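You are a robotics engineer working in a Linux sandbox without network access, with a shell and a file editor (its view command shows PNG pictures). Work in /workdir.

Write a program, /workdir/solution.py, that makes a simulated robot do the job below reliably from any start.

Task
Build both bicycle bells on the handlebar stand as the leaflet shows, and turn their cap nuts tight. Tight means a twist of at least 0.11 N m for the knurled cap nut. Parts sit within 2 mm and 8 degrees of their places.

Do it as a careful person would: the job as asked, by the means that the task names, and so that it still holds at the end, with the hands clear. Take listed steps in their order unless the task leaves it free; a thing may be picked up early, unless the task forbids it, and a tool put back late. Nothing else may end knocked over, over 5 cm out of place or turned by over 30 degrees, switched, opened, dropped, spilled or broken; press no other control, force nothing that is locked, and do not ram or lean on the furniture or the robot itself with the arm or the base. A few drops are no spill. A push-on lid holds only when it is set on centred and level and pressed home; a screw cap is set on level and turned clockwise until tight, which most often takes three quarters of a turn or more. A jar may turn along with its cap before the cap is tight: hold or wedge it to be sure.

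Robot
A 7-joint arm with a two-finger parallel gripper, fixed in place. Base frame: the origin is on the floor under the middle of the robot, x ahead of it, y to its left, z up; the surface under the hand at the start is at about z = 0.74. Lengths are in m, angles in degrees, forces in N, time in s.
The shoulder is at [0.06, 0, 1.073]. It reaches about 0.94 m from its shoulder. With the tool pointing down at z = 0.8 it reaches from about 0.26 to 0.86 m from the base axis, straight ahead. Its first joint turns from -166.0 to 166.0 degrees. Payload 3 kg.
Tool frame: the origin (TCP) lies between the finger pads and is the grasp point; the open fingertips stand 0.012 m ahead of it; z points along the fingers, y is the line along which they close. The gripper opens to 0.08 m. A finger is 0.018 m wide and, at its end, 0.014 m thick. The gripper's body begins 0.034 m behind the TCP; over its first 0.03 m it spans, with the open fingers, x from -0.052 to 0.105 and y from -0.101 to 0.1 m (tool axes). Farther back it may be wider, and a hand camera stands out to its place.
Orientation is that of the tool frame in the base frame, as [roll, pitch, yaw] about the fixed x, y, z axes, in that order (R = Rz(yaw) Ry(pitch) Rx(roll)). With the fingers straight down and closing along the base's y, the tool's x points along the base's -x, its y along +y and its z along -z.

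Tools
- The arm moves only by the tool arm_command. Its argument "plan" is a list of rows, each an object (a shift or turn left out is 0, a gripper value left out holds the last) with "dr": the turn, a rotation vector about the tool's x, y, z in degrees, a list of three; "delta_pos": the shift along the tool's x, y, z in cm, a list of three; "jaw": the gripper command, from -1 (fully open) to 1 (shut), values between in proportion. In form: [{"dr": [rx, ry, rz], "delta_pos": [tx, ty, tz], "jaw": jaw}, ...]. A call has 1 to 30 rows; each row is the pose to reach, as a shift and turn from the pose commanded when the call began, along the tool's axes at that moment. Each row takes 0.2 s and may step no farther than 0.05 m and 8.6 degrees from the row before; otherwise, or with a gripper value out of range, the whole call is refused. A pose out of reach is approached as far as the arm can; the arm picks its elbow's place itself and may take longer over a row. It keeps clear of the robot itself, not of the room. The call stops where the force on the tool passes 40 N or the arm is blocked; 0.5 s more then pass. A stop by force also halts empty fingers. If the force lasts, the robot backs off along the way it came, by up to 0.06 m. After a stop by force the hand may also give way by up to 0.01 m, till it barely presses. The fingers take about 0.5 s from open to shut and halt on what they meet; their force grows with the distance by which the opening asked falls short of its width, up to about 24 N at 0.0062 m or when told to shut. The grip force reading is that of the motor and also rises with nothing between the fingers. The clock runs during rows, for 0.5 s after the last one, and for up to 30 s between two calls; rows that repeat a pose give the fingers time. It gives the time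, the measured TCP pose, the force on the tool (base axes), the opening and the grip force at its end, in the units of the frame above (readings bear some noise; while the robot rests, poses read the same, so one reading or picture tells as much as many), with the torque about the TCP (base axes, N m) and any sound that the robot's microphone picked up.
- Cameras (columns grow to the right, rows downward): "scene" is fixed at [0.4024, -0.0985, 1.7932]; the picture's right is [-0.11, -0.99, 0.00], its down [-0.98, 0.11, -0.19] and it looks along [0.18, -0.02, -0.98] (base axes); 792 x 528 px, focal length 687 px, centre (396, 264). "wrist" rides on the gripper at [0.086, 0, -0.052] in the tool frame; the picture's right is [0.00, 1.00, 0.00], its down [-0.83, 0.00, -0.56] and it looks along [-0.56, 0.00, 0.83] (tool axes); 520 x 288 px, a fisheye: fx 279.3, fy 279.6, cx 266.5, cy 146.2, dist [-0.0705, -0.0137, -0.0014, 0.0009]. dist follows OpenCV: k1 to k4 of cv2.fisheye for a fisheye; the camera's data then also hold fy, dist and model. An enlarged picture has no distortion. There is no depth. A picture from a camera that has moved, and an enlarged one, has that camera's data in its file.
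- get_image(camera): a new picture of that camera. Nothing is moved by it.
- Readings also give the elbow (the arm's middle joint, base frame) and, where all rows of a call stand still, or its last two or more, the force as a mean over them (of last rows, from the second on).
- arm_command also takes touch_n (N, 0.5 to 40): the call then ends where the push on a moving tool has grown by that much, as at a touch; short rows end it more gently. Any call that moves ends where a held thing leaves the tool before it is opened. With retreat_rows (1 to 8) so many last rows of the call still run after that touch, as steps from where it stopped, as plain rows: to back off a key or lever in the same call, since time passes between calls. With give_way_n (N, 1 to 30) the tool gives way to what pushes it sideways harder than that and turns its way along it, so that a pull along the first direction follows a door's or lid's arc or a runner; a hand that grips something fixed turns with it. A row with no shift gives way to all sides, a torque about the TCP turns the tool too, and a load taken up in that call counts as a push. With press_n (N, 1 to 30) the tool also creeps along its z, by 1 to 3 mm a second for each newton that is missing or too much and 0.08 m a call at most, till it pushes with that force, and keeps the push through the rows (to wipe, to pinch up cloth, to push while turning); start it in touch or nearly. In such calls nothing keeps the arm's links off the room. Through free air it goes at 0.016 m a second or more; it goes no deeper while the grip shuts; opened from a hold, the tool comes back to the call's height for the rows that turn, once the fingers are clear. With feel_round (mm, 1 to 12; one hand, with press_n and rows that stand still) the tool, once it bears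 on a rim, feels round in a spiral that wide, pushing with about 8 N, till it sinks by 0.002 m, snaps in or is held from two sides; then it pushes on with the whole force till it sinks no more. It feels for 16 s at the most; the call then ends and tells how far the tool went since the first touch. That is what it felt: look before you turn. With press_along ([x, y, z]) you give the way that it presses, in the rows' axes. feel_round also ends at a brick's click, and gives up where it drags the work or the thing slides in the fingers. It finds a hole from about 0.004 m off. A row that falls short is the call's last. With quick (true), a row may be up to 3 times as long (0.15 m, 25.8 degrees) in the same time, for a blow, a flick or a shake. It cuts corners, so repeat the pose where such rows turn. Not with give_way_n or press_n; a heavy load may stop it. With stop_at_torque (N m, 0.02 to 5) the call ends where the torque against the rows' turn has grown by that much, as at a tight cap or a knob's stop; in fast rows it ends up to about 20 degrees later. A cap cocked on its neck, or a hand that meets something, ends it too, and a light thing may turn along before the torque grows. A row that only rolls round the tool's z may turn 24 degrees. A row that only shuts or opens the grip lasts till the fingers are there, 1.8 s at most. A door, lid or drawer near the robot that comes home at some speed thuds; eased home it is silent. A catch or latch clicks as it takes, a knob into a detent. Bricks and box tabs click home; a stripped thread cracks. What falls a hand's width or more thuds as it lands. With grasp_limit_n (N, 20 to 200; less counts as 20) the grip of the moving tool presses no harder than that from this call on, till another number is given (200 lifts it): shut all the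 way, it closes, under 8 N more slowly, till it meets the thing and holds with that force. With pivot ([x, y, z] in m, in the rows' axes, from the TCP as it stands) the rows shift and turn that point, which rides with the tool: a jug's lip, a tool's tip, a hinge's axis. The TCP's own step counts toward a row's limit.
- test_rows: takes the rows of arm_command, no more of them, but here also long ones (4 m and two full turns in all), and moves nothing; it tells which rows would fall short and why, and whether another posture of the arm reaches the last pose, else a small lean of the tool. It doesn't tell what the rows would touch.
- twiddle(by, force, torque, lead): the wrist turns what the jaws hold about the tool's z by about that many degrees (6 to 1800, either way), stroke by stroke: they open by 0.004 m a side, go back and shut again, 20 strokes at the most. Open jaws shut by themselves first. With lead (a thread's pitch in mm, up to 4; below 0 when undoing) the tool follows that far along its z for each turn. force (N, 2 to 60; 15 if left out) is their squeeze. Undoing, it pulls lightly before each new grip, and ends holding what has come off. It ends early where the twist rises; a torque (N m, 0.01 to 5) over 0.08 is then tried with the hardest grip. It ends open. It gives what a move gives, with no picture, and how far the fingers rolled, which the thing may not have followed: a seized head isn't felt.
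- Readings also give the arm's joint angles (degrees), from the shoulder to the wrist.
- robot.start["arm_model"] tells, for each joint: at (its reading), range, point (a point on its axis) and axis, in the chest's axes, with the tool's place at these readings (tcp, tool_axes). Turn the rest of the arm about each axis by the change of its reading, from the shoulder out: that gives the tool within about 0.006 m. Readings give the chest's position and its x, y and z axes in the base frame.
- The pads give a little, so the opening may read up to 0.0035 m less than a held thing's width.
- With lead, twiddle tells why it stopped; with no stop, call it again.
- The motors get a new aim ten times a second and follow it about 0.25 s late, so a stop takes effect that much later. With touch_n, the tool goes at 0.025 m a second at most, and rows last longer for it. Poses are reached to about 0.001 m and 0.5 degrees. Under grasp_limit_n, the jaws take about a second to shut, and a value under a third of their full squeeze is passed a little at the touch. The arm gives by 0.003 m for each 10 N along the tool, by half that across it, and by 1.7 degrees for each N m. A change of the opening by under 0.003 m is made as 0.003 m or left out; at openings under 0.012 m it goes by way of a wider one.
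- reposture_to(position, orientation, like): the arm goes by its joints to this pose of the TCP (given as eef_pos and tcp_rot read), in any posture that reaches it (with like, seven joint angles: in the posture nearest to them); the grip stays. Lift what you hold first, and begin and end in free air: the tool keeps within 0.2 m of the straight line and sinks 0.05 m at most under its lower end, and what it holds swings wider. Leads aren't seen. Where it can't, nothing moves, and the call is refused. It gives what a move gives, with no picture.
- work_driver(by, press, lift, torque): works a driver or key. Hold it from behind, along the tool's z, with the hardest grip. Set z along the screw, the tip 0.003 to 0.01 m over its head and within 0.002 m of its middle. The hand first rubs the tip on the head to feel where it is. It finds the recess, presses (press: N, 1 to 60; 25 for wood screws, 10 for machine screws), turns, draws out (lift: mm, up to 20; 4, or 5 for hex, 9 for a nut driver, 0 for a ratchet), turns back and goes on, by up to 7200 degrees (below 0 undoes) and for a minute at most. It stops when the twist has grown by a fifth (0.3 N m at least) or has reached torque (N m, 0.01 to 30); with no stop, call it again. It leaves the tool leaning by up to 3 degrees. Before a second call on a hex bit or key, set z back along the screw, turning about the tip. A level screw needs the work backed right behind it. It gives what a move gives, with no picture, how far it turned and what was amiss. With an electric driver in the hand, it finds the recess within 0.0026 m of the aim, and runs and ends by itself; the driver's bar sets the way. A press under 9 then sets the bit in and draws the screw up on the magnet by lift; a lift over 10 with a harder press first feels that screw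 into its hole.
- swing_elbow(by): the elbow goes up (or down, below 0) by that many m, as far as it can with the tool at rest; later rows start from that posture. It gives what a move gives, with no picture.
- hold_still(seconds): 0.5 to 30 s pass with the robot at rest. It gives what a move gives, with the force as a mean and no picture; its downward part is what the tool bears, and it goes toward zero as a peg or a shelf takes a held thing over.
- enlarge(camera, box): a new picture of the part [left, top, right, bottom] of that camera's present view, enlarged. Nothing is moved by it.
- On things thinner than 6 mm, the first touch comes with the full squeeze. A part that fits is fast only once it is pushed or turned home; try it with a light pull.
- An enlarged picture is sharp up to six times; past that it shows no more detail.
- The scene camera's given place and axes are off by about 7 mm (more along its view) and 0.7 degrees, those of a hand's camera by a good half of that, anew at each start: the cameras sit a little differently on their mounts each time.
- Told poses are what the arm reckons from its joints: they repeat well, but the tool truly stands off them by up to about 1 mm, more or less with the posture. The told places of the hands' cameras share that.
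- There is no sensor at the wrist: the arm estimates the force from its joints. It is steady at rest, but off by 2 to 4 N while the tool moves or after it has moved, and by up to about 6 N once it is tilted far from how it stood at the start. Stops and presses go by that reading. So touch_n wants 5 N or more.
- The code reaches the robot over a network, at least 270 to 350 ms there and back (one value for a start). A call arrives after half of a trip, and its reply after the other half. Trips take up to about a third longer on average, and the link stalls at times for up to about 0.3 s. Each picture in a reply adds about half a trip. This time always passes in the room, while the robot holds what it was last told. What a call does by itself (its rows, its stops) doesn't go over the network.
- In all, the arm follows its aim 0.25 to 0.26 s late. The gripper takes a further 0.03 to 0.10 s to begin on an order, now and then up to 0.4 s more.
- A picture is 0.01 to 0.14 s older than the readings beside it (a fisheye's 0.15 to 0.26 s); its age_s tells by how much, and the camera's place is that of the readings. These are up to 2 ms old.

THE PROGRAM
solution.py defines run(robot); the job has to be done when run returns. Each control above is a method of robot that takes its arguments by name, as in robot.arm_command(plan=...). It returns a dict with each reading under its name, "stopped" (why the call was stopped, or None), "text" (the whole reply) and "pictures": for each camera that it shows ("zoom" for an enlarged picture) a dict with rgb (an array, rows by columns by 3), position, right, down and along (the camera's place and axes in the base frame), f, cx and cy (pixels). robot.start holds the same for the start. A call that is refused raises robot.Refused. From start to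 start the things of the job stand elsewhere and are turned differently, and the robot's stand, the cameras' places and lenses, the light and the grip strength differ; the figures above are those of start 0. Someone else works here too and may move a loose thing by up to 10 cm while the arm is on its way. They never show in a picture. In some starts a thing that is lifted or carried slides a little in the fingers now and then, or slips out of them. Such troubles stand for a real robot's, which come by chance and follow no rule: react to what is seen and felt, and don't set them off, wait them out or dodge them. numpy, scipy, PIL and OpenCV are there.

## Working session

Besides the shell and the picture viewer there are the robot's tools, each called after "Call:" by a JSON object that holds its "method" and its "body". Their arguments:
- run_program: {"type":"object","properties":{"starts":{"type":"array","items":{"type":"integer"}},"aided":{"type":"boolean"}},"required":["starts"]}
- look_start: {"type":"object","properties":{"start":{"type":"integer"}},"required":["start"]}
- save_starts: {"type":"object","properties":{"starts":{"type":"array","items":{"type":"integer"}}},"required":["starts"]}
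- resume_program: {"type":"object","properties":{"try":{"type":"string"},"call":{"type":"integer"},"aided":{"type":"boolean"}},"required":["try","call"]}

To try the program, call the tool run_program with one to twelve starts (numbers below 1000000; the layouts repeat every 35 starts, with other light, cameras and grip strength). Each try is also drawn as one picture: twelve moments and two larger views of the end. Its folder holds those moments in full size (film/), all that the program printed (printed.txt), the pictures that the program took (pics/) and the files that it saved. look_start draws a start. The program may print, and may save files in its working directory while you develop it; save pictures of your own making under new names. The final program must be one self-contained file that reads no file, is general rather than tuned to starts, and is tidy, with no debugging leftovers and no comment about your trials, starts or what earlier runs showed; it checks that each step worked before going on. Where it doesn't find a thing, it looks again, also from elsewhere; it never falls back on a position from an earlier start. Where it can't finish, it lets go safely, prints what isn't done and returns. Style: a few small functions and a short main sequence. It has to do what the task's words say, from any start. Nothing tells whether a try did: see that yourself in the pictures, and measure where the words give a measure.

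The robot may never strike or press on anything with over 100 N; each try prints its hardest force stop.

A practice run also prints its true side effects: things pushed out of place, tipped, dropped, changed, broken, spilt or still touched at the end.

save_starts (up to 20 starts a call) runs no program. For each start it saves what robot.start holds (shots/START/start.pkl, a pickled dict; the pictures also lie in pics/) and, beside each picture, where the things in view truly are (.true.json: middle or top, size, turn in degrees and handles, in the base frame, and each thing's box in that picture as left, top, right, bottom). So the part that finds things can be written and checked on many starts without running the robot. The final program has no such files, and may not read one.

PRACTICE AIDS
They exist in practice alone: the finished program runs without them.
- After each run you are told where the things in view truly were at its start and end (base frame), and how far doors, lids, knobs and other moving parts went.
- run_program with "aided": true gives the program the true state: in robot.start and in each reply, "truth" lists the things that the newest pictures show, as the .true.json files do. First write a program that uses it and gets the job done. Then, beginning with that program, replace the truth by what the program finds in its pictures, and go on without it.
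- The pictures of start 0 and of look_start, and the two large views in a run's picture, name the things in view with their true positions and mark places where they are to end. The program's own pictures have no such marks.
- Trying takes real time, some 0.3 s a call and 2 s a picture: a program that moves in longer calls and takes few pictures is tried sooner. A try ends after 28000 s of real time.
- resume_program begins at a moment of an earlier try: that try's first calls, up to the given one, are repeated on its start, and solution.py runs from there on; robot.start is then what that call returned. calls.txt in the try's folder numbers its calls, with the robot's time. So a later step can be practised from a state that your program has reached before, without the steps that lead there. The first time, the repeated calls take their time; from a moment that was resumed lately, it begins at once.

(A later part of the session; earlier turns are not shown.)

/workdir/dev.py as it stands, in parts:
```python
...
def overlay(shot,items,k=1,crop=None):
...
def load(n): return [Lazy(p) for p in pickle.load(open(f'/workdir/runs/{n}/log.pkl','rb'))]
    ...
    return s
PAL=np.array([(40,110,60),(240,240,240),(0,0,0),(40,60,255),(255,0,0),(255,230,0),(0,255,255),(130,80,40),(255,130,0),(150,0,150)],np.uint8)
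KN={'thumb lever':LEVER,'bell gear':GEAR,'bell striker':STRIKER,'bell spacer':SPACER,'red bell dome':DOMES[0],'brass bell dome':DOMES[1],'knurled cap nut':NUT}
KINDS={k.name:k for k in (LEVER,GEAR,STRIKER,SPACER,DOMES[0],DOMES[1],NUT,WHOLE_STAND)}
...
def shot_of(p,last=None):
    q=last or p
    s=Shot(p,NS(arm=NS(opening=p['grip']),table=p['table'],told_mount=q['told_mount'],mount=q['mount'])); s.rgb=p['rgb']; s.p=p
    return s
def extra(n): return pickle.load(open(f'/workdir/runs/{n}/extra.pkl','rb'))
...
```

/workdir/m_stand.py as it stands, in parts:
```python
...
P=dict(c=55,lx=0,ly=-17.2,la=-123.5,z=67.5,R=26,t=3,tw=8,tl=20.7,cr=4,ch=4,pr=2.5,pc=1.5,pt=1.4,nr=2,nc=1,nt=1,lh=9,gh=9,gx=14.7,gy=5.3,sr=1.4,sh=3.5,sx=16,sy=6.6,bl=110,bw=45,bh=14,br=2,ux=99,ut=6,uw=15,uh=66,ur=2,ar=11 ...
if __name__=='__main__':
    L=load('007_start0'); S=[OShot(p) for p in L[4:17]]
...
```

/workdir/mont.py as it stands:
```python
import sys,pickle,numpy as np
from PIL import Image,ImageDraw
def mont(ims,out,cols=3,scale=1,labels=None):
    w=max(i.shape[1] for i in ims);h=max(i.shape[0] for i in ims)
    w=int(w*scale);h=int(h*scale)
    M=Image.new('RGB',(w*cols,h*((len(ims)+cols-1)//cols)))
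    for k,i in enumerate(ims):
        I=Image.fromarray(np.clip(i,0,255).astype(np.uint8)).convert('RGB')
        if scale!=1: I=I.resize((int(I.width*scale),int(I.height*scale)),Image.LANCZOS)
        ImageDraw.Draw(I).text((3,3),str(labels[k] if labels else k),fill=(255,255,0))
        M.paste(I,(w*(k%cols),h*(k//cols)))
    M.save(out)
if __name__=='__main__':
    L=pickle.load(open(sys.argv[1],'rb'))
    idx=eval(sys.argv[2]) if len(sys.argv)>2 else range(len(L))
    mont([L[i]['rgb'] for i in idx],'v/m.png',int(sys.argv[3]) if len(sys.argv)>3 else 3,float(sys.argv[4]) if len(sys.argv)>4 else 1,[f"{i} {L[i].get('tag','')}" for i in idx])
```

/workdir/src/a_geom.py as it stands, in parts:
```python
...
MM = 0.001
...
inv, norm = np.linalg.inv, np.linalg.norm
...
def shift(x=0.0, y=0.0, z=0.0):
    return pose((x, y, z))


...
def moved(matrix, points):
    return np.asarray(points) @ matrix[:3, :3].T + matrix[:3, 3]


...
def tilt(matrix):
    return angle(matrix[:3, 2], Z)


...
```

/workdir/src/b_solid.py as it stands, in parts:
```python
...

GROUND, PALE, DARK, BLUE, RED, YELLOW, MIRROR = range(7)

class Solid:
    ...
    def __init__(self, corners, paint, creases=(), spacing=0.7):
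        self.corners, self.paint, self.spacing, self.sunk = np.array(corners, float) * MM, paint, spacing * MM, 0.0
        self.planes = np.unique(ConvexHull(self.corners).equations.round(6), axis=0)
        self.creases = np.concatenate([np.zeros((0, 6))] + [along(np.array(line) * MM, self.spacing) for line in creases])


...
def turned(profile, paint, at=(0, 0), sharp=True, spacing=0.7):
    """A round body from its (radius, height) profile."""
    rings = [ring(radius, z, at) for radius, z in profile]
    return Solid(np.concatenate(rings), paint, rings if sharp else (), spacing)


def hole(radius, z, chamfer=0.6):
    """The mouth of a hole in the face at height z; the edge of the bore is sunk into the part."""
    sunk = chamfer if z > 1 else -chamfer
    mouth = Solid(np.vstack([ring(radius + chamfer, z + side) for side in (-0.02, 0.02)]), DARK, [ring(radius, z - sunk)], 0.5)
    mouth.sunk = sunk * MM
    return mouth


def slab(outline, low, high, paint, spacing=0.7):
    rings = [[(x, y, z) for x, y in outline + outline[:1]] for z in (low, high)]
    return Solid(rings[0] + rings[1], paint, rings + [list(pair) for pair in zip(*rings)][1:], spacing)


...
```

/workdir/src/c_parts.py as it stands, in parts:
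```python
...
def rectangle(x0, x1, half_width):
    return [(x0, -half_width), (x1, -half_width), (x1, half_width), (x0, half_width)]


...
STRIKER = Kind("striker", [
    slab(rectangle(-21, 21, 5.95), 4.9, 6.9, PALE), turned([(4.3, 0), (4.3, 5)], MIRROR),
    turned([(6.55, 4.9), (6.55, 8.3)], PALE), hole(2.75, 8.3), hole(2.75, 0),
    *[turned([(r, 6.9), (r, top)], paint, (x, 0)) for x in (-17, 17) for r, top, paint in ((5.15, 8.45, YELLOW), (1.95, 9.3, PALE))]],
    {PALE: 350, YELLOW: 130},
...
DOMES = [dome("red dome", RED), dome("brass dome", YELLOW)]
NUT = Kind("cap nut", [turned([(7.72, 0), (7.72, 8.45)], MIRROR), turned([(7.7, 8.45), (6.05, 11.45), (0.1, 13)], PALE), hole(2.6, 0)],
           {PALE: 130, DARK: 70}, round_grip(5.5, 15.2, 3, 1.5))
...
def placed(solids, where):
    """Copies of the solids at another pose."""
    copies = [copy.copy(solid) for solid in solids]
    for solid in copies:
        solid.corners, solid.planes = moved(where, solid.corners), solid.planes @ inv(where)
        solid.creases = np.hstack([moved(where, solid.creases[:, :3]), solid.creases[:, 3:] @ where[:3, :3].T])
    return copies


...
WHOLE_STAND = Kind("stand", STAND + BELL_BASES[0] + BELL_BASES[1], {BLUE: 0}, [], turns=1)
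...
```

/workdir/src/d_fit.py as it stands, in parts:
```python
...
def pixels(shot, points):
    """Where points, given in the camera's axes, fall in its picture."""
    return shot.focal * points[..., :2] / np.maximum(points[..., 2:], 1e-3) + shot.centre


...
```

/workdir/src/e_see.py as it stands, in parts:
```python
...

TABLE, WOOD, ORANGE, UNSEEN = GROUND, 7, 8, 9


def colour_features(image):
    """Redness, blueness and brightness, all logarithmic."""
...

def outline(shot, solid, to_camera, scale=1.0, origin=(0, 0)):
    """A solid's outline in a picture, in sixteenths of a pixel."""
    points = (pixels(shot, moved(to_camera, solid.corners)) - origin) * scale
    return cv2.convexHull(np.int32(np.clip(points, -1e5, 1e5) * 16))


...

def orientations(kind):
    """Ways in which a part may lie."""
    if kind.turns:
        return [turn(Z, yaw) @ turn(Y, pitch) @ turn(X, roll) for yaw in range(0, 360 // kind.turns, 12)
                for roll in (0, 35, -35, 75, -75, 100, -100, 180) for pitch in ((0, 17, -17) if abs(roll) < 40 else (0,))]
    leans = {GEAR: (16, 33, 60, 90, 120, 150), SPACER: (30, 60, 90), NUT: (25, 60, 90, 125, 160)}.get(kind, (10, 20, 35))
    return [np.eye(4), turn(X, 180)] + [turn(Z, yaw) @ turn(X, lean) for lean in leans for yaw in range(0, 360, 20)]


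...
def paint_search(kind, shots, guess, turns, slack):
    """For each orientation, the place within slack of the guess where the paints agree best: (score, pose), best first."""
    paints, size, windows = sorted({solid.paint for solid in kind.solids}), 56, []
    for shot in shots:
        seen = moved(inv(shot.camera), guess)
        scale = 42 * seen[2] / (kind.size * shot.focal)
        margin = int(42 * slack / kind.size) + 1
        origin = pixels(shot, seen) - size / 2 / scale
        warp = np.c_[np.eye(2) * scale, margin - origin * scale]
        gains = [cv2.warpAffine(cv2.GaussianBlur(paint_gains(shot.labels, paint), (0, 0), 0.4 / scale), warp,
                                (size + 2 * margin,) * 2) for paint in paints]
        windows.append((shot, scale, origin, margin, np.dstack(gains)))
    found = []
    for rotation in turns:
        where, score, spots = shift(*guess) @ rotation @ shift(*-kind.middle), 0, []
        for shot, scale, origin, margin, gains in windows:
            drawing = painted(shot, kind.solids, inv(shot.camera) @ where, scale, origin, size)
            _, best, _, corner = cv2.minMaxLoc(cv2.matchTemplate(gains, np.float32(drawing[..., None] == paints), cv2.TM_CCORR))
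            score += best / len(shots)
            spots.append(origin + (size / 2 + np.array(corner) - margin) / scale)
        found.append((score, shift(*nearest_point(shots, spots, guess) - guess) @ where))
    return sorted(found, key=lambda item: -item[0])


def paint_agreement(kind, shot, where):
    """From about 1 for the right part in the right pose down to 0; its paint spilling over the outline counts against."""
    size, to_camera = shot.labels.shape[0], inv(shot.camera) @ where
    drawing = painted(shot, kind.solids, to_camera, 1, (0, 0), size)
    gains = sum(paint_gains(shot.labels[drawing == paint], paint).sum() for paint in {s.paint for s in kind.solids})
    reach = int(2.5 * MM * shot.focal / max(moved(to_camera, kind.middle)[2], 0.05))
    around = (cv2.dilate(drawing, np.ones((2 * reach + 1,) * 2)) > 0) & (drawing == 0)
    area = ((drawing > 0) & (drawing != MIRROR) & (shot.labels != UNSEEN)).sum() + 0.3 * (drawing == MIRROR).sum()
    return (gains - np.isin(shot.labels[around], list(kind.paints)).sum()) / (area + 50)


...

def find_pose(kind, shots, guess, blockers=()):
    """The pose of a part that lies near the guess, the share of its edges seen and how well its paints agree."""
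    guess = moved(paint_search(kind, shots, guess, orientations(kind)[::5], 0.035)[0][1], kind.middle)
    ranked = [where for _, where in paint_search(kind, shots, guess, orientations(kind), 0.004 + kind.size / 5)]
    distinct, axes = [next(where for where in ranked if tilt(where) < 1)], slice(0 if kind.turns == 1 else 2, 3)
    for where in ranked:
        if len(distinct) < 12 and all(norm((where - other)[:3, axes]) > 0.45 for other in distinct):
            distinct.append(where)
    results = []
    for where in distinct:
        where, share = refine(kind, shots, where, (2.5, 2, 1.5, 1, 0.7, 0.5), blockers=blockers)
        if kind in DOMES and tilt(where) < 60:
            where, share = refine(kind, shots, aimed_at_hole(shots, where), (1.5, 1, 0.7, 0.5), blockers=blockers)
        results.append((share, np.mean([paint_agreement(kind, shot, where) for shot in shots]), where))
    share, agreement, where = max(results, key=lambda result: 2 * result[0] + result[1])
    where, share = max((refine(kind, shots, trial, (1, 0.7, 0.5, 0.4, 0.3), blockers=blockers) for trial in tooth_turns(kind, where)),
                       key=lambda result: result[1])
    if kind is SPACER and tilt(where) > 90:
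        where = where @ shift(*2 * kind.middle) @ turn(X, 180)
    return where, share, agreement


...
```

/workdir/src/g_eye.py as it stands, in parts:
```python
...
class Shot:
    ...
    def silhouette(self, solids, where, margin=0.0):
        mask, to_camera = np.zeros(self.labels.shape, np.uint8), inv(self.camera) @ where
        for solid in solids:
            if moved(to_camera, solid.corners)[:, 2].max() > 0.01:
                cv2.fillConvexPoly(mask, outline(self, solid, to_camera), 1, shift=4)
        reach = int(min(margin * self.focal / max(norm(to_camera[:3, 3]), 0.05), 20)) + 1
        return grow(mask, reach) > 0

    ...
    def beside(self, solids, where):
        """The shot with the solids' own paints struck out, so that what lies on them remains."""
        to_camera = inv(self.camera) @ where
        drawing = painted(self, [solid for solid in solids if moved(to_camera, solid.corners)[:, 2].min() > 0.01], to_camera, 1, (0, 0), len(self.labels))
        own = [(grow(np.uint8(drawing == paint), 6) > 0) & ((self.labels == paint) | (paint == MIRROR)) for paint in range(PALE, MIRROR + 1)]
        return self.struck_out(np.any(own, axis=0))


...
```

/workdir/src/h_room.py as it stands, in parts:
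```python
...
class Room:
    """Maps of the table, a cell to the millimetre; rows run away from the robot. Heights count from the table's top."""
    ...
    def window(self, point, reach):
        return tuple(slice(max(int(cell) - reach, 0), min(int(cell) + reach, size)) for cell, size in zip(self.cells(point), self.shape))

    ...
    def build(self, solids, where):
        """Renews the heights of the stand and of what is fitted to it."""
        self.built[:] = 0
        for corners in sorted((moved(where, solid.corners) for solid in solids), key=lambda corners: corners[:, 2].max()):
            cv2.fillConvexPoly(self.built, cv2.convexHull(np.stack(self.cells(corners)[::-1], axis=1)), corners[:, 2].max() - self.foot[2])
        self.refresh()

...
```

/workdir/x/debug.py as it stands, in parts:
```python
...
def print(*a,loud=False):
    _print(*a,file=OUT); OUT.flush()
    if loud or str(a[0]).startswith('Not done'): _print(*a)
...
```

```bash
cd /workdir && export OMP_NUM_THREADS=1 OPENBLAS_NUM_THREADS=1 && cat > x/v1.py <<'E'
from dev import *
def pair(L,i,size=360):
    s=shot_of(L[i]); f=L[i]['fits'][-1]; k=KINDS[f[0]]; T=inv(f[4])@f[2]
    u=pixels(s,moved(T,k.corners)); c=(u.min(0)+u.max(0))/2; h=int((u.max(0)-u.min(0)).max()/2+25)
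    cut=lambda im,kk=1: cv2.resize(cv2.getRectSubPix(np.ascontiguousarray(im),(2*h*kk,2*h*kk),tuple(map(float,(c+.5)*kk-.5))),(size,size),interpolation=cv2.INTER_AREA if kk>1 else cv2.INTER_CUBIC)
    return [cut(s.rgb),cut(overlay(s,[(k.solids,T,[(s.fingers,inv(f[2])@s.tool)])],2),2),cut(PAL[s.labels])]
if __name__=='__main__':
    ims=[];names=[]
    for a in sys.argv[1:]:
        n,idx=a.split(':'); L=load(n)
        for i in idx.split(','): ims+=pair(L,int(i),300); names+=[f'{n[-3:]} {i}','','']
    mont(ims,'v/m.png',6,1,names)
E
PYTHONPATH=. python x/v1.py 014_start4:58,59,146,147 014_start25:63,64,76,77
```

```text
Traceback (most recent call last):
  File "/workdir/x/v1.py", line 1, in <module>
    from dev import *
  File "/workdir/dev.py", line 3, in <module>
    for f in sorted(glob.glob('/workdir/src/[a-z]_*.py')): exec(compile(open(f).read(),f,'exec'))
                                                           ~~~~^^^^^^^^^^^^^^^^^^^^^^^^^^^^^^^^^^
  File "/workdir/src/a_geom.py", line 11, in <module>
    import cv2
ModuleNotFoundError: No module named 'cv2'
```

```bash
cd /workdir && export OMP_NUM_THREADS=1 OPENBLAS_NUM_THREADS=1 && echo $PYTHONPATH; mv x/v1.py v1.py; python v1.py 014_start4:58,59,146,147 014_start25:63,64,76,77
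```

```text
(no output)
```

View /workdir/v/m.png

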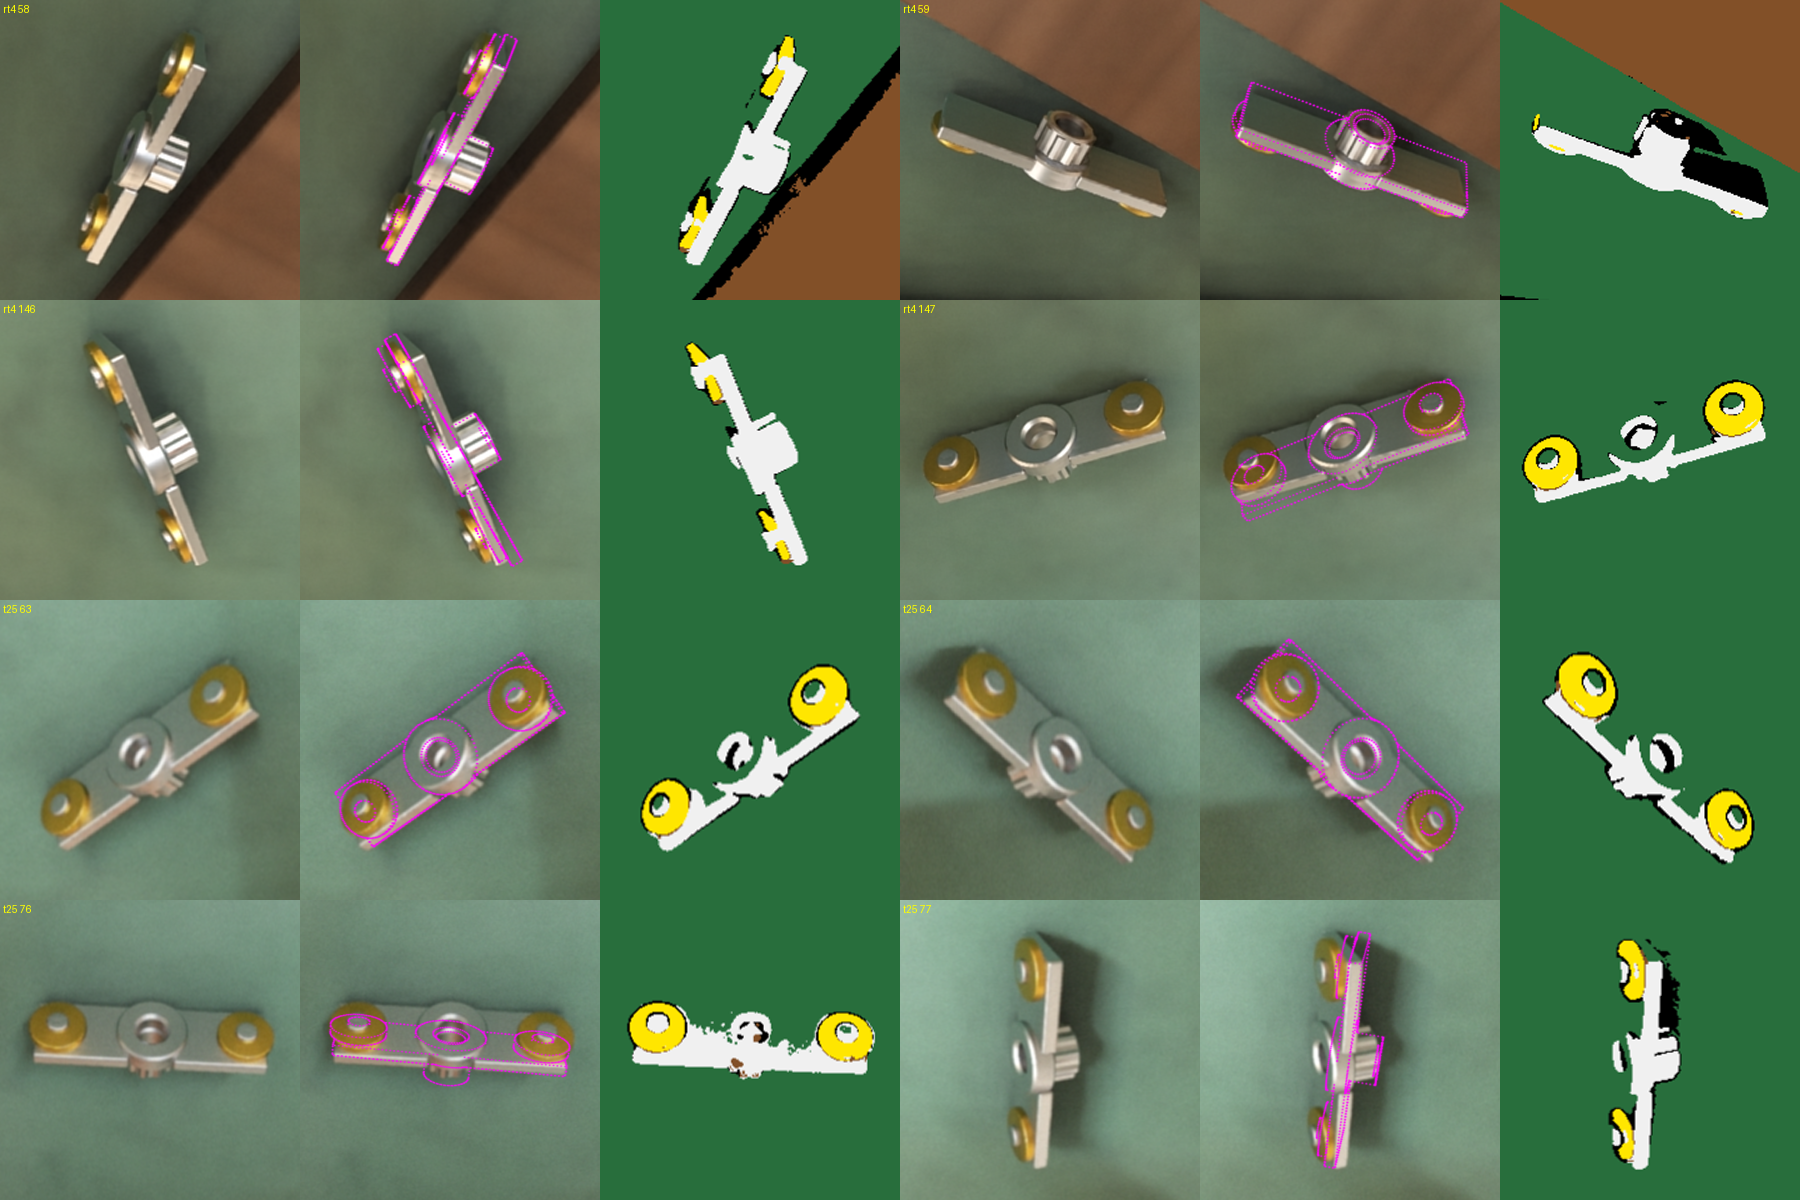

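```bash
cd /workdir && grep -n "cap nut" runs/014_start28/trace.txt | head -1; awk '/examine cap nut/{f=1} f' runs/014_start28/trace.txt | grep -v "pre-grasp\|bell share" | cut -c1-140 | head -100
```

```text
153: 726 #110 examine cap nut [0.823 0.161 0.75 ] share 0.36 agree 0.69 tilt 53 [0.823 0.161 0.748]
 726 #110 examine cap nut [0.823 0.161 0.75 ] share 0.36 agree 0.69 tilt 53 [0.823 0.161 0.748]
 726 #110  grasp cost 8.4 own 0.2 False w 15 lean 1 pitch 52 [-2. -0.  7.]
 735 #111  down miss [-0.4 -0.1  0.4] F [1.1 0.  2. ]
 737 #111  gripped 16.0 F [1.7 0.  3. ]
 739 #112  in hand share 0.52 [ 1.7  0.3 -0.3] [ 6.4 20.7  4.9]
 747 #112  set down miss [0.3 0.1 0.7] tilt 8
 756 #114 examine cap nut [0.637 0.061 0.751] share 0.36 agree 0.64 tilt 3 [0.633 0.061 0.748]
 756 #114  grasp cost 0.7 own 0.6 True w 15 lean 3 pitch 0 [ 0. -0.  9.]
 766 #115  down miss [-0.5  0.2 -0.2] F [ 1.5 -0.8  0.3]
 767 #115  gripped 16.2 F [ 1.6 -0.8  0.1]
 770 #116  in hand share 0.29 [-0.5 -0.9  0.1] [-1.   2.3 -0. ]
 770 #116  seating cost 0.1
 778 #117  in hand share 0.36 [-3.7 -0.   2.1] [-1.1  3.2 -0.4]
 789 #118  set down miss [-0.   0.3  0.4] tilt 2
 798 #120 examine cap nut [0.575 0.268 0.747] share 0.30 agree 0.76 tilt 81 [0.572 0.265 0.749]
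 798 #120  grasp cost 9.1 own 0.3 False w 15 lean 37 pitch 44 [-2. -0.  8.]
 811 #121  down miss [ 0.  -0.3  0. ] F [2.1 0.7 1.9]
 812 #121  gripped 16.4 F [2.2 0.7 2. ]
 815 #122  in hand share 0.26 [-0.8 -0.2  0.7] [-1.3 -0.6  0.6]
 825 #122  set down miss [ 0.1 -0.3  0.2] tilt 9
 842 #124 examine cap nut [0.575 0.267 0.751] share 0.61 agree 0.76 tilt 1 [0.579 0.263 0.745]
 842 #124  grasp cost 0.7 own 0.6 True w 15 lean 1 pitch 0 [0. 0. 9.]
 854 #125  down miss [-0.5 -0.3  0.2] F [1.2 0.8 2.3]
 855 #125  gripped 14.6 F [-0.4  0.1  1.7]
 858 #126  in hand share 0.67 [-0.1 -0.1  0. ] [0.4 0.2 0.2]
 858 #126  seating cost 0.1
 864 #127  in hand share 0.70 [-0.  0.  0.] [-0.  -0.   0.4]
 869 #128  insert miss [-0.  -0.1 -0.1] F [ 1.1 -0.6  3.5] True
 896 #128  twiddle 400 0.14 400.0 None z 46.7
 966 #128  twiddle 1300 0.14 1170.0 None z 41.1
  STOP t=1030 the twist at the wrist rose to the torque asked for
1030 #128  twiddle 1300 0.14 609.0 the twist at the wrist rose to the torque asked for z 42.2
1050 #128  twiddle 200 0.2 200.0 None z 43.4
1053 #129  seated share 0.63 [-0.   0.1 -0.5] [ 1.7 -0.3  0.2]
1064 #131 examine cap nut [0.829 0.163 0.75 ] share 0.09 agree -0.15 tilt 59 [0.841 0.15  0.807]
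1074 #133 examine cap nut [0.747 0.373 0.75 ] share 0.50 agree 0.77 tilt 18 [0.743 0.377 0.749]
1074 #133  grasp cost 8.4 own 1.3 False w 15 lean 10 pitch 8 [-0.  0. 10.]
1090 #134  down miss [ 0.3  0.1 -0.6] F [-0.4  0.6  0.9]
1092 #134  gripped 14.6 F [-0.4  0.7  1. ]
1094 #135  in hand share 0.56 [-0.6 -0.1  0.8] [1.8 1.1 0.6]
1106 #135  set down miss [0.4 0.1 1.4] tilt 2
1120 #137 examine cap nut [0.575 0.268 0.748] share 0.51 agree 0.79 tilt 2 [0.575 0.267 0.75 ]
1120 #137  grasp cost 0.7 own 0.6 True w 15 lean 2 pitch 0 [-0.  0.  9.]
1130 #138  down miss [-0.6 -0.  -0.1] F [ 0.1 -0.1  0.5]
1132 #138  gripped 14.1 F [ 0.  -2.1  0.9]
1134 #139  in hand share 0.52 [-1.4 -0.   0.7] [ 0.1 -2.3  0.4]
1134 #139  seating cost 30.0
1141 #139  set down miss [ 0.8 -0.   1.5] tilt 1
1152 #141 examine cap nut [0.576 0.268 0.748] share 0.51 agree 0.81 tilt 1 [0.575 0.267 0.749]
1152 #141  grasp cost 0.7 own 0.6 True w 15 lean 1 pitch 0 [ 0. -0.  9.]
1166 #142  down miss [ 0.5 -0.   0.4] F [ 2.  -1.3 -0.5]
1168 #142  gripped 14.6 F [ 2.  -1.2 -0.5]
1170 #143  in hand share 0.54 [-1.6 -0.   0.9] [-0.8 -1.3  0.7]
1170 #143  seating cost 30.0
1176 #143  set down miss [ 0.1 -0.3  1.6] tilt 1
1187 #145 examine cap nut [0.575 0.267 0.749] share 0.51 agree 0.80 tilt 0 [0.574 0.267 0.749]
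1187 #145  grasp cost 0.6 own 0.6 True w 15 lean 0 pitch 0 [-0. -0.  9.]
1202 #146  down miss [-0.2 -0.1  0.2] F [0.7 0.4 0.5]
1204 #146  gripped 14.6 F [0.8 0.4 0.7]
1207 #147  in hand share 0.53 [-1.6 -0.1  0.6] [-0.8 -0.9  0.4]
1207 #147  seating cost 30.0
1213 #147  set down miss [0.3 0.  1.6] tilt 1
1221 #149 examine cap nut [0.575 0.268 0.749] share 0.51 agree 0.81 tilt 1 [0.574 0.267 0.749]
1221 #149  grasp cost 0.6 own 0.6 True w 15 lean 1 pitch 0 [-0. -0.  9.]
1232 #150  down miss [ 0.6  0.2 -0.5] F [ 1.9 -1.3  1.1]
1233 #150  gripped 14.1 F [ 2.  -1.2  1.1]
1236 #151  in hand share 0.56 [-0.9 -0.1  0.2] [ 0.7 -1.4 -1.9]
1236 #151  seating cost 0.0
1243 #152  in hand share 0.55 [-0.  0.  0.] [ 0.2  0.1 -2.9]
1248 #153  insert miss [ 0.3 -0.1  5.5] F [0.2 0.  3.8] True
1265 #153  felt miss [-2.8  2.3  5.1] F [-6.5 -1.3  8.3]
1266 #153  seating cost 0.0
1271 #154  in hand share 0.53 [-0.   0.  -0.3] [-0.1  0.7 -1.6]
1275 #155  insert miss [0.  0.3 5.7] F [-0.3 -1.9  0.6] True
  STOP t=1284 stopped in row 3: it sank and bears again, or is held from two sides; the commanded pose is now the measured one
1284 #155  felt miss [-2.9  4.6  4.9] F [ 1.3 -1.2  4. ]
1286 #155  seating cost 0.0
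1290 #156  in hand share 0.55 [ 0.2 -0.1 -0.2] [ 0.4 -0.6 -0.1]
1294 #157  insert miss [ 0.4 -0.   5.6] F [ 0.  -0.4  1.2] True
  STOP t=1302 stopped in row 3: it sank and bears again, or is held from two sides; the commanded pose is now the measured one
1302 #157  felt miss [-0.2  3.6  5.8] F [-1.4 -0.8  0.4]
1314 #157  set down miss [0.1 0.9 2. ] tilt 1
1325 #159 examine cap nut [0.575 0.269 0.749] share 0.52 agree 0.80 tilt 1 [0.575 0.268 0.749]
1325 #159  grasp cost 0.6 own 0.6 True w 15 lean 1 pitch 0 [ 0. -0.  9.]
1341 #160  down miss [-0.5  0.1  0. ] F [0.6 0.3 0.7]
1342 #160  gripped 14.1 F [0.4 0.3 0.8]
1345 #161  in hand share 0.52 [-1.3 -0.1  0.7] [ 0.5 -1.5  1.2]
1345 #161  seating cost 30.0
1352 #161  set down miss [0.8 0.2 1.6] tilt 1
1364 #163 examine cap nut [0.576 0.268 0.748] share 0.49 agree 0.78 tilt 1 [0.575 0.267 0.749]
1364 #163  grasp cost 0.6 own 0.6 True w 15 lean 1 pitch 0 [-0. -0.  9.]
1381 #164  down miss [ 0.4 -1.1  0.8] F [0.7 0.1 1.6]
1382 #164  gripped 14.4 F [0.9 0.1 1.5]
1385 #165  in hand share 0.48 [-1.1 -0.1  0.9] [-0.2  0.6  2.8]
1385 #165  seating cost 30.0
1394 #165  set down miss [-0.  -0.5  1.7] tilt 0
1402 #167 examine cap nut [0.575 0.267 0.748] share 0.52 agree 0.82 tilt 0 [0.574 0.266 0.749]
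1402 #167  grasp cost 0.6 own 0.6 True w 15 lean 0 pitch 0 [-0. -0.  9.]
1417 #168  down miss [ 0.5 -0.2 -0.1] F [0.7 0.7 0.5]
1418 #168  gripped 14.4 F [0.6 0.1 1.4]
```

```bash
cd /workdir && export OMP_NUM_THREADS=1 OPENBLAS_NUM_THREADS=1 && python v1.py 014_start28:109,110,113,114,123,124,132,133,136,137,139,126
```

```text
(no output)
```

View /workdir/v/m.png

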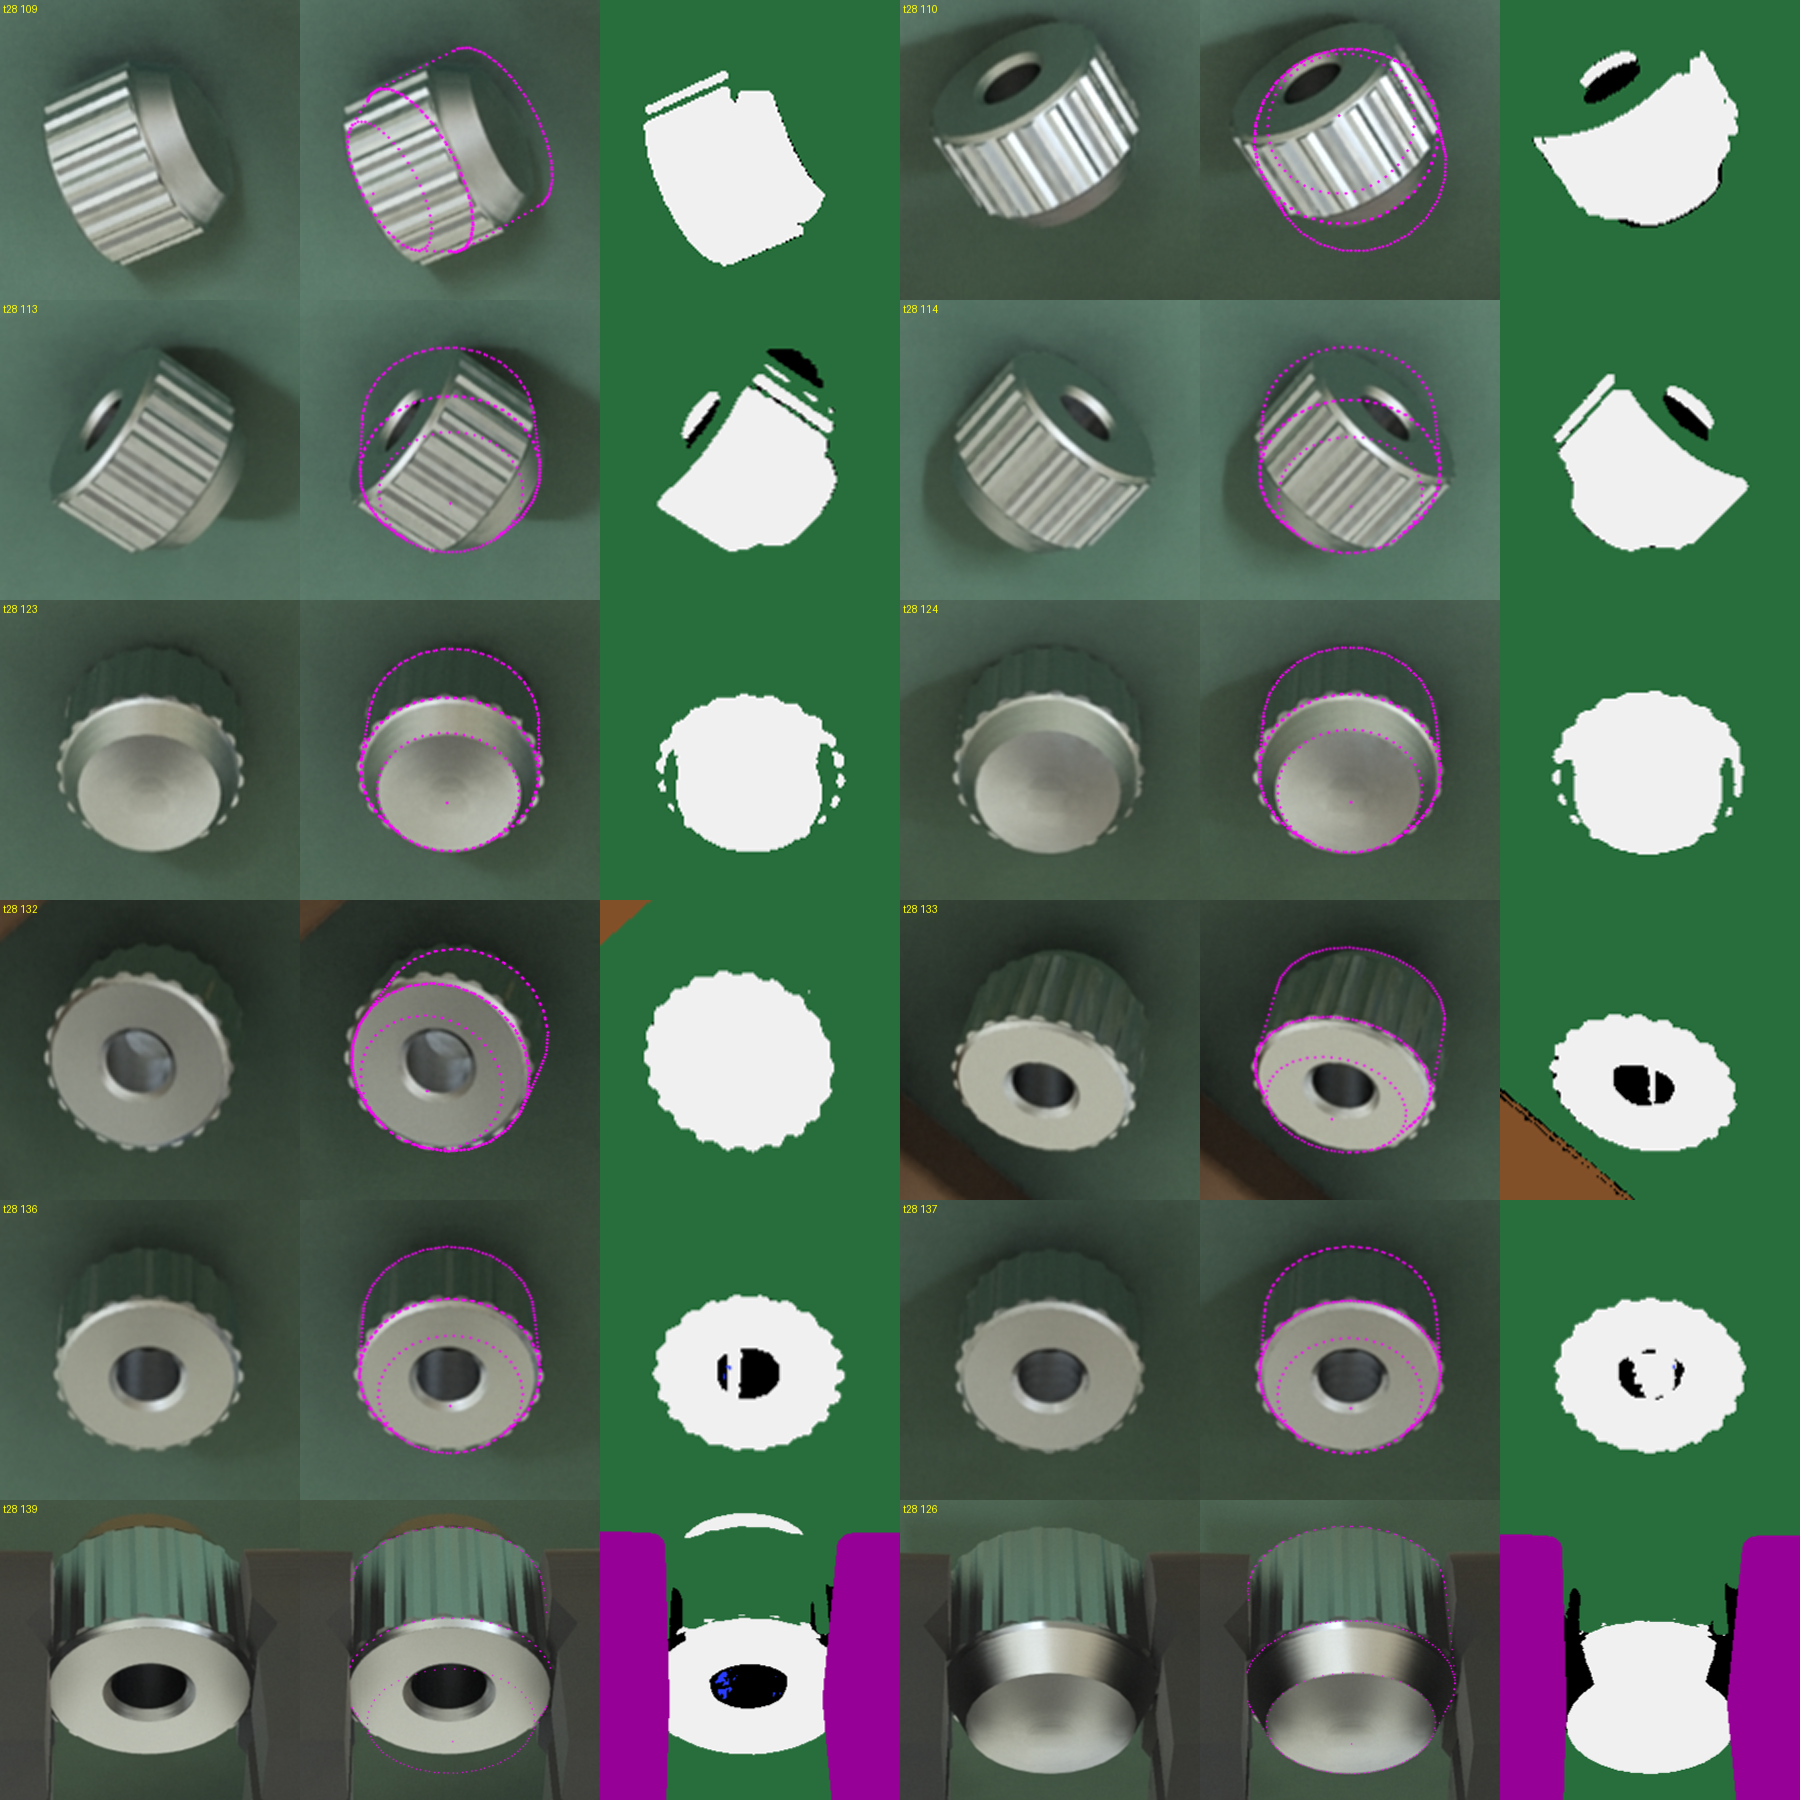

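```bash
cd /workdir
cp -r src src_014 && cat > bench.py <<'E'
"""bench.py OUT [kind filter] : runs find_pose on all logged examine pairs"""
from dev import *
import re,os,multiprocessing as mp
def cases(runs,flt):
    out=[]
    for r in runs:
        f=f'runs/{r}/trace.txt'
        if not os.path.exists(f): continue
        for l in open(f):
            m=re.match(r'\s*\d+ #(\d+) examine ([a-z ]+) \[(.*?)\] share (\S+) agree (\S+) tilt (\d+) \[(.*?)\]',l)
            if m and re.search(flt,m[2]): out.append((r,int(m[1]),m[2],np.array(m[3].split(),float),float(m[4]),float(m[5]),int(m[6]),np.array(m[7].split(),float)))
    return out
C={}
def prep(c):
    r,i=c[:2]
    if r not in C: C.clear(); C[r]=load(r),extra(r)
    L,E=C[r]; fixed=(WHOLE_STAND.solids,E['stand'])
    room=Room(E['room']['frame']@inv(shift(.25,-.75))); room.build(*fixed)
    near=[fixed] if room.built[room.window(c[3],50)].any() else []
    return [shot_of(L[j]).beside(*fixed) for j in (i-1,i)],near,room
def one(c):
    shots,near,room=prep(c); t=time.process_time(); k=KINDS[c[2]]
    where,share,agree=find_pose(k,shots,c[3],room,near)
    return c,where,share,agree,(moved(where,k.corners)[:,2].min()-room.foot[2])/MM,time.process_time()-t
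if __name__=='__main__':
    runs=sorted(os.path.basename(d) for d in glob.glob('runs/0*') if int(os.path.basename(d)[:3])>=14 or '012' in d)
    if len(sys.argv)>3: runs=[r for r in runs if re.search(sys.argv[3],r)]
    cs=cases(runs,sys.argv[2] if len(sys.argv)>2 else '.')
    with mp.Pool(2) as p: R=p.map(one,cs,4)
    pickle.dump(R,open(sys.argv[1],'wb'))
    for c,where,share,agree,gap,t in R:
        k=KINDS[c[2]]; d=norm(moved(where,k.middle)-c[7])/MM
        if max(c[4],share)>.2: print(f'{c[0][1:3]}s{c[0][9:]:2} {c[1]:3} {c[2][-7:]:7} old {c[4]:.2f} {c[5]:5.2f} {c[6]:3} | new {share:.2f} {agree:5.2f} {tilt(where):3.0f} gap {gap:4.1f} d {d:.0f}'+(' *' if abs(tilt(where)-c[6])>6 else ''))
    print('mean time',np.mean([r[-1] for r in R]))
E
python - <<'E'
import re
def sub(f,a,b,n=1):
    s=open(f).read(); assert s.count(a)>=1,(f,a); open(f,'w').write(s.replace(a,b) if n==0 else s.replace(a,b,n))
sub('src/b_solid.py','GROUND, PALE, DARK, BLUE, RED, YELLOW, MIRROR = range(7)','''# The paints of models and pictures. Polished steel is a MIRROR: it shows the table, or a GLINT where it reflects upward.
TABLE, PALE, DARK, BLUE, RED, YELLOW, MIRROR, GLINT, WOOD, ORANGE, UNSEEN = range(11)''')
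sub('src/b_solid.py','''        self.planes = np.unique(ConvexHull(self.corners).equations.round(6), axis=0)
''','''        hull = ConvexHull(self.corners)
        self.planes, self.triangles, self.normals = np.unique(hull.equations.round(6), axis=0), hull.simplices, hull.equations[:, :3]
''')
sub('src/c_parts.py','''        solid.corners, solid.planes = moved(where, solid.corners), solid.planes @ inv(where)
''','''        solid.corners, solid.planes, solid.normals = moved(where, solid.corners), solid.planes @ inv(where), solid.normals @ where[:3, :3].T
''')
sub('src/c_parts.py','''slab(rectangle(-21, 21, 5.95), 4.9, 6.9, PALE), turned([(4.3, 0), (4.3, 5)], MIRROR),
    turned([(6.55, 4.9), (6.55, 8.3)], PALE)''','''slab(rectangle(-21, 21, 5.95), 4.9, 6.9, MIRROR), turned([(4.3, 0), (4.3, 5)], MIRROR),
    turned([(6.55, 4.9), (6.55, 8.3)], MIRROR)''')
sub('src/c_parts.py','(1.95, 9.3, PALE)','(1.95, 9.3, MIRROR)')
sub('src/c_parts.py','[turned([(7.72, 0), (7.72, 8.45)], MIRROR), turned([(7.7, 8.45), (6.05, 11.45), (0.1, 13)], PALE), hole(2.6, 0)]','[turned([(7.72, 0), (7.72, 8.45), (6.05, 11.45), (0.1, 13)], MIRROR), hole(2.6, 0)]')
sub('src/e_see.py','''TABLE, WOOD, ORANGE, UNSEEN = GROUND, 7, 8, 9


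''','')
s=open('src/e_see.py').read()
a=s.index('def outline('); b=s.index('def orientations(')
s=s[:a]+'''def corner_pixels(shot, solid, to_camera, scale=1.0, origin=(0, 0)):
    """A solid's corners in a picture, in sixteenths of a pixel."""
    return np.int32(np.clip((pixels(shot, moved(to_camera, solid.corners)) - origin) * scale, -1e5, 1e5) * 16)


def painted(shot, solids, to_camera, scale, origin, size):
    """A drawing of the solids' paints."""
    canvas, eye, up = np.zeros((size, size), np.uint8), inv(to_camera)[:3, 3], shot.camera[2, :3] @ to_camera[:3, :3]
    for solid in sorted(solids, key=lambda s: s.corners[:, 2].max() if eye[2] > 0 else -s.corners[:, 2].min()):
        if solid.sunk * (eye[2] - solid.corners[0, 2]) > 0:
            continue
        corners = corner_pixels(shot, solid, to_camera, scale, origin)
        cv2.fillConvexPoly(canvas, cv2.convexHull(corners), solid.paint, shift=4)
        if solid.paint == MIRROR:
            ray = solid.corners.mean(axis=0) - eye
            facing = solid.normals @ ray
            glinting = (facing < 0) & (ray @ up > 2 * facing * (solid.normals @ up))
            cv2.fillPoly(canvas, corners[solid.triangles[glinting]], GLINT, shift=4) if glinting.any() else None
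    return canvas


def paint_gains(labels, paint):
    """How much each pixel speaks for or against a surface of this paint."""
    gains = np.full(UNSEEN + 1, -0.4, np.float32)
    gains[[TABLE, WOOD]], gains[PALE] = -0.7, 0
    if paint == MIRROR:
        gains[:], gains[[PALE, DARK]] = -0.03, 0.3
    elif paint == GLINT:
        gains[[PALE, DARK, TABLE, WOOD]] = 1, 0.2, -0.5, -0.5
    elif paint == YELLOW:
        gains[[WOOD, ORANGE, RED]] = -0.25, 0, 0
    elif paint != RED:
        gains[DARK] = 0.1
    gains[[paint, UNSEEN]] = 1, 0
    return gains[labels]


'''+s[b:]
s=s.replace("paints, size, windows = sorted({solid.paint for solid in kind.solids}), 56, []","paints, size, windows = sorted({solid.paint for solid in kind.solids} | {GLINT}), 56, []")
s=s.replace("for paint in {s.paint for s in kind.solids})","for paint in np.unique(drawing[drawing > 0]))")
s=s.replace("def find_pose(kind, shots, guess, blockers=()):","def find_pose(kind, shots, guess, room, blockers=()):")
open('src/e_see.py','w').write(s)
sub('src/g_eye.py','cv2.fillConvexPoly(mask, outline(self, solid, to_camera), 1, shift=4)','cv2.fillConvexPoly(mask, cv2.convexHull(corner_pixels(self, solid, to_camera)), 1, shift=4)')
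sub('src/g_eye.py','(paint == MIRROR)) for paint in range(PALE, MIRROR + 1)]','(paint >= MIRROR)) for paint in range(PALE, GLINT + 1)]')
sub('dev.py','(0,255,255),(130,80,40)','(0,255,255),(255,200,200),(130,80,40)')
E
grep -n "GROUND\|outline(" src/*.py; sed -n '/^def hole/,/return mouth/p' src/b_solid.py
```

```text
def hole(radius, z, chamfer=0.6):
    """The mouth of a hole in the face at height z; the edge of the bore is sunk into the part."""
    sunk = chamfer if z > 1 else -chamfer
    mouth = Solid(np.vstack([ring(radius + chamfer, z + side) for side in (-0.02, 0.02)]), DARK, [ring(radius, z - sunk)], 0.5)
    mouth.sunk = sunk * MM
    return mouth
```

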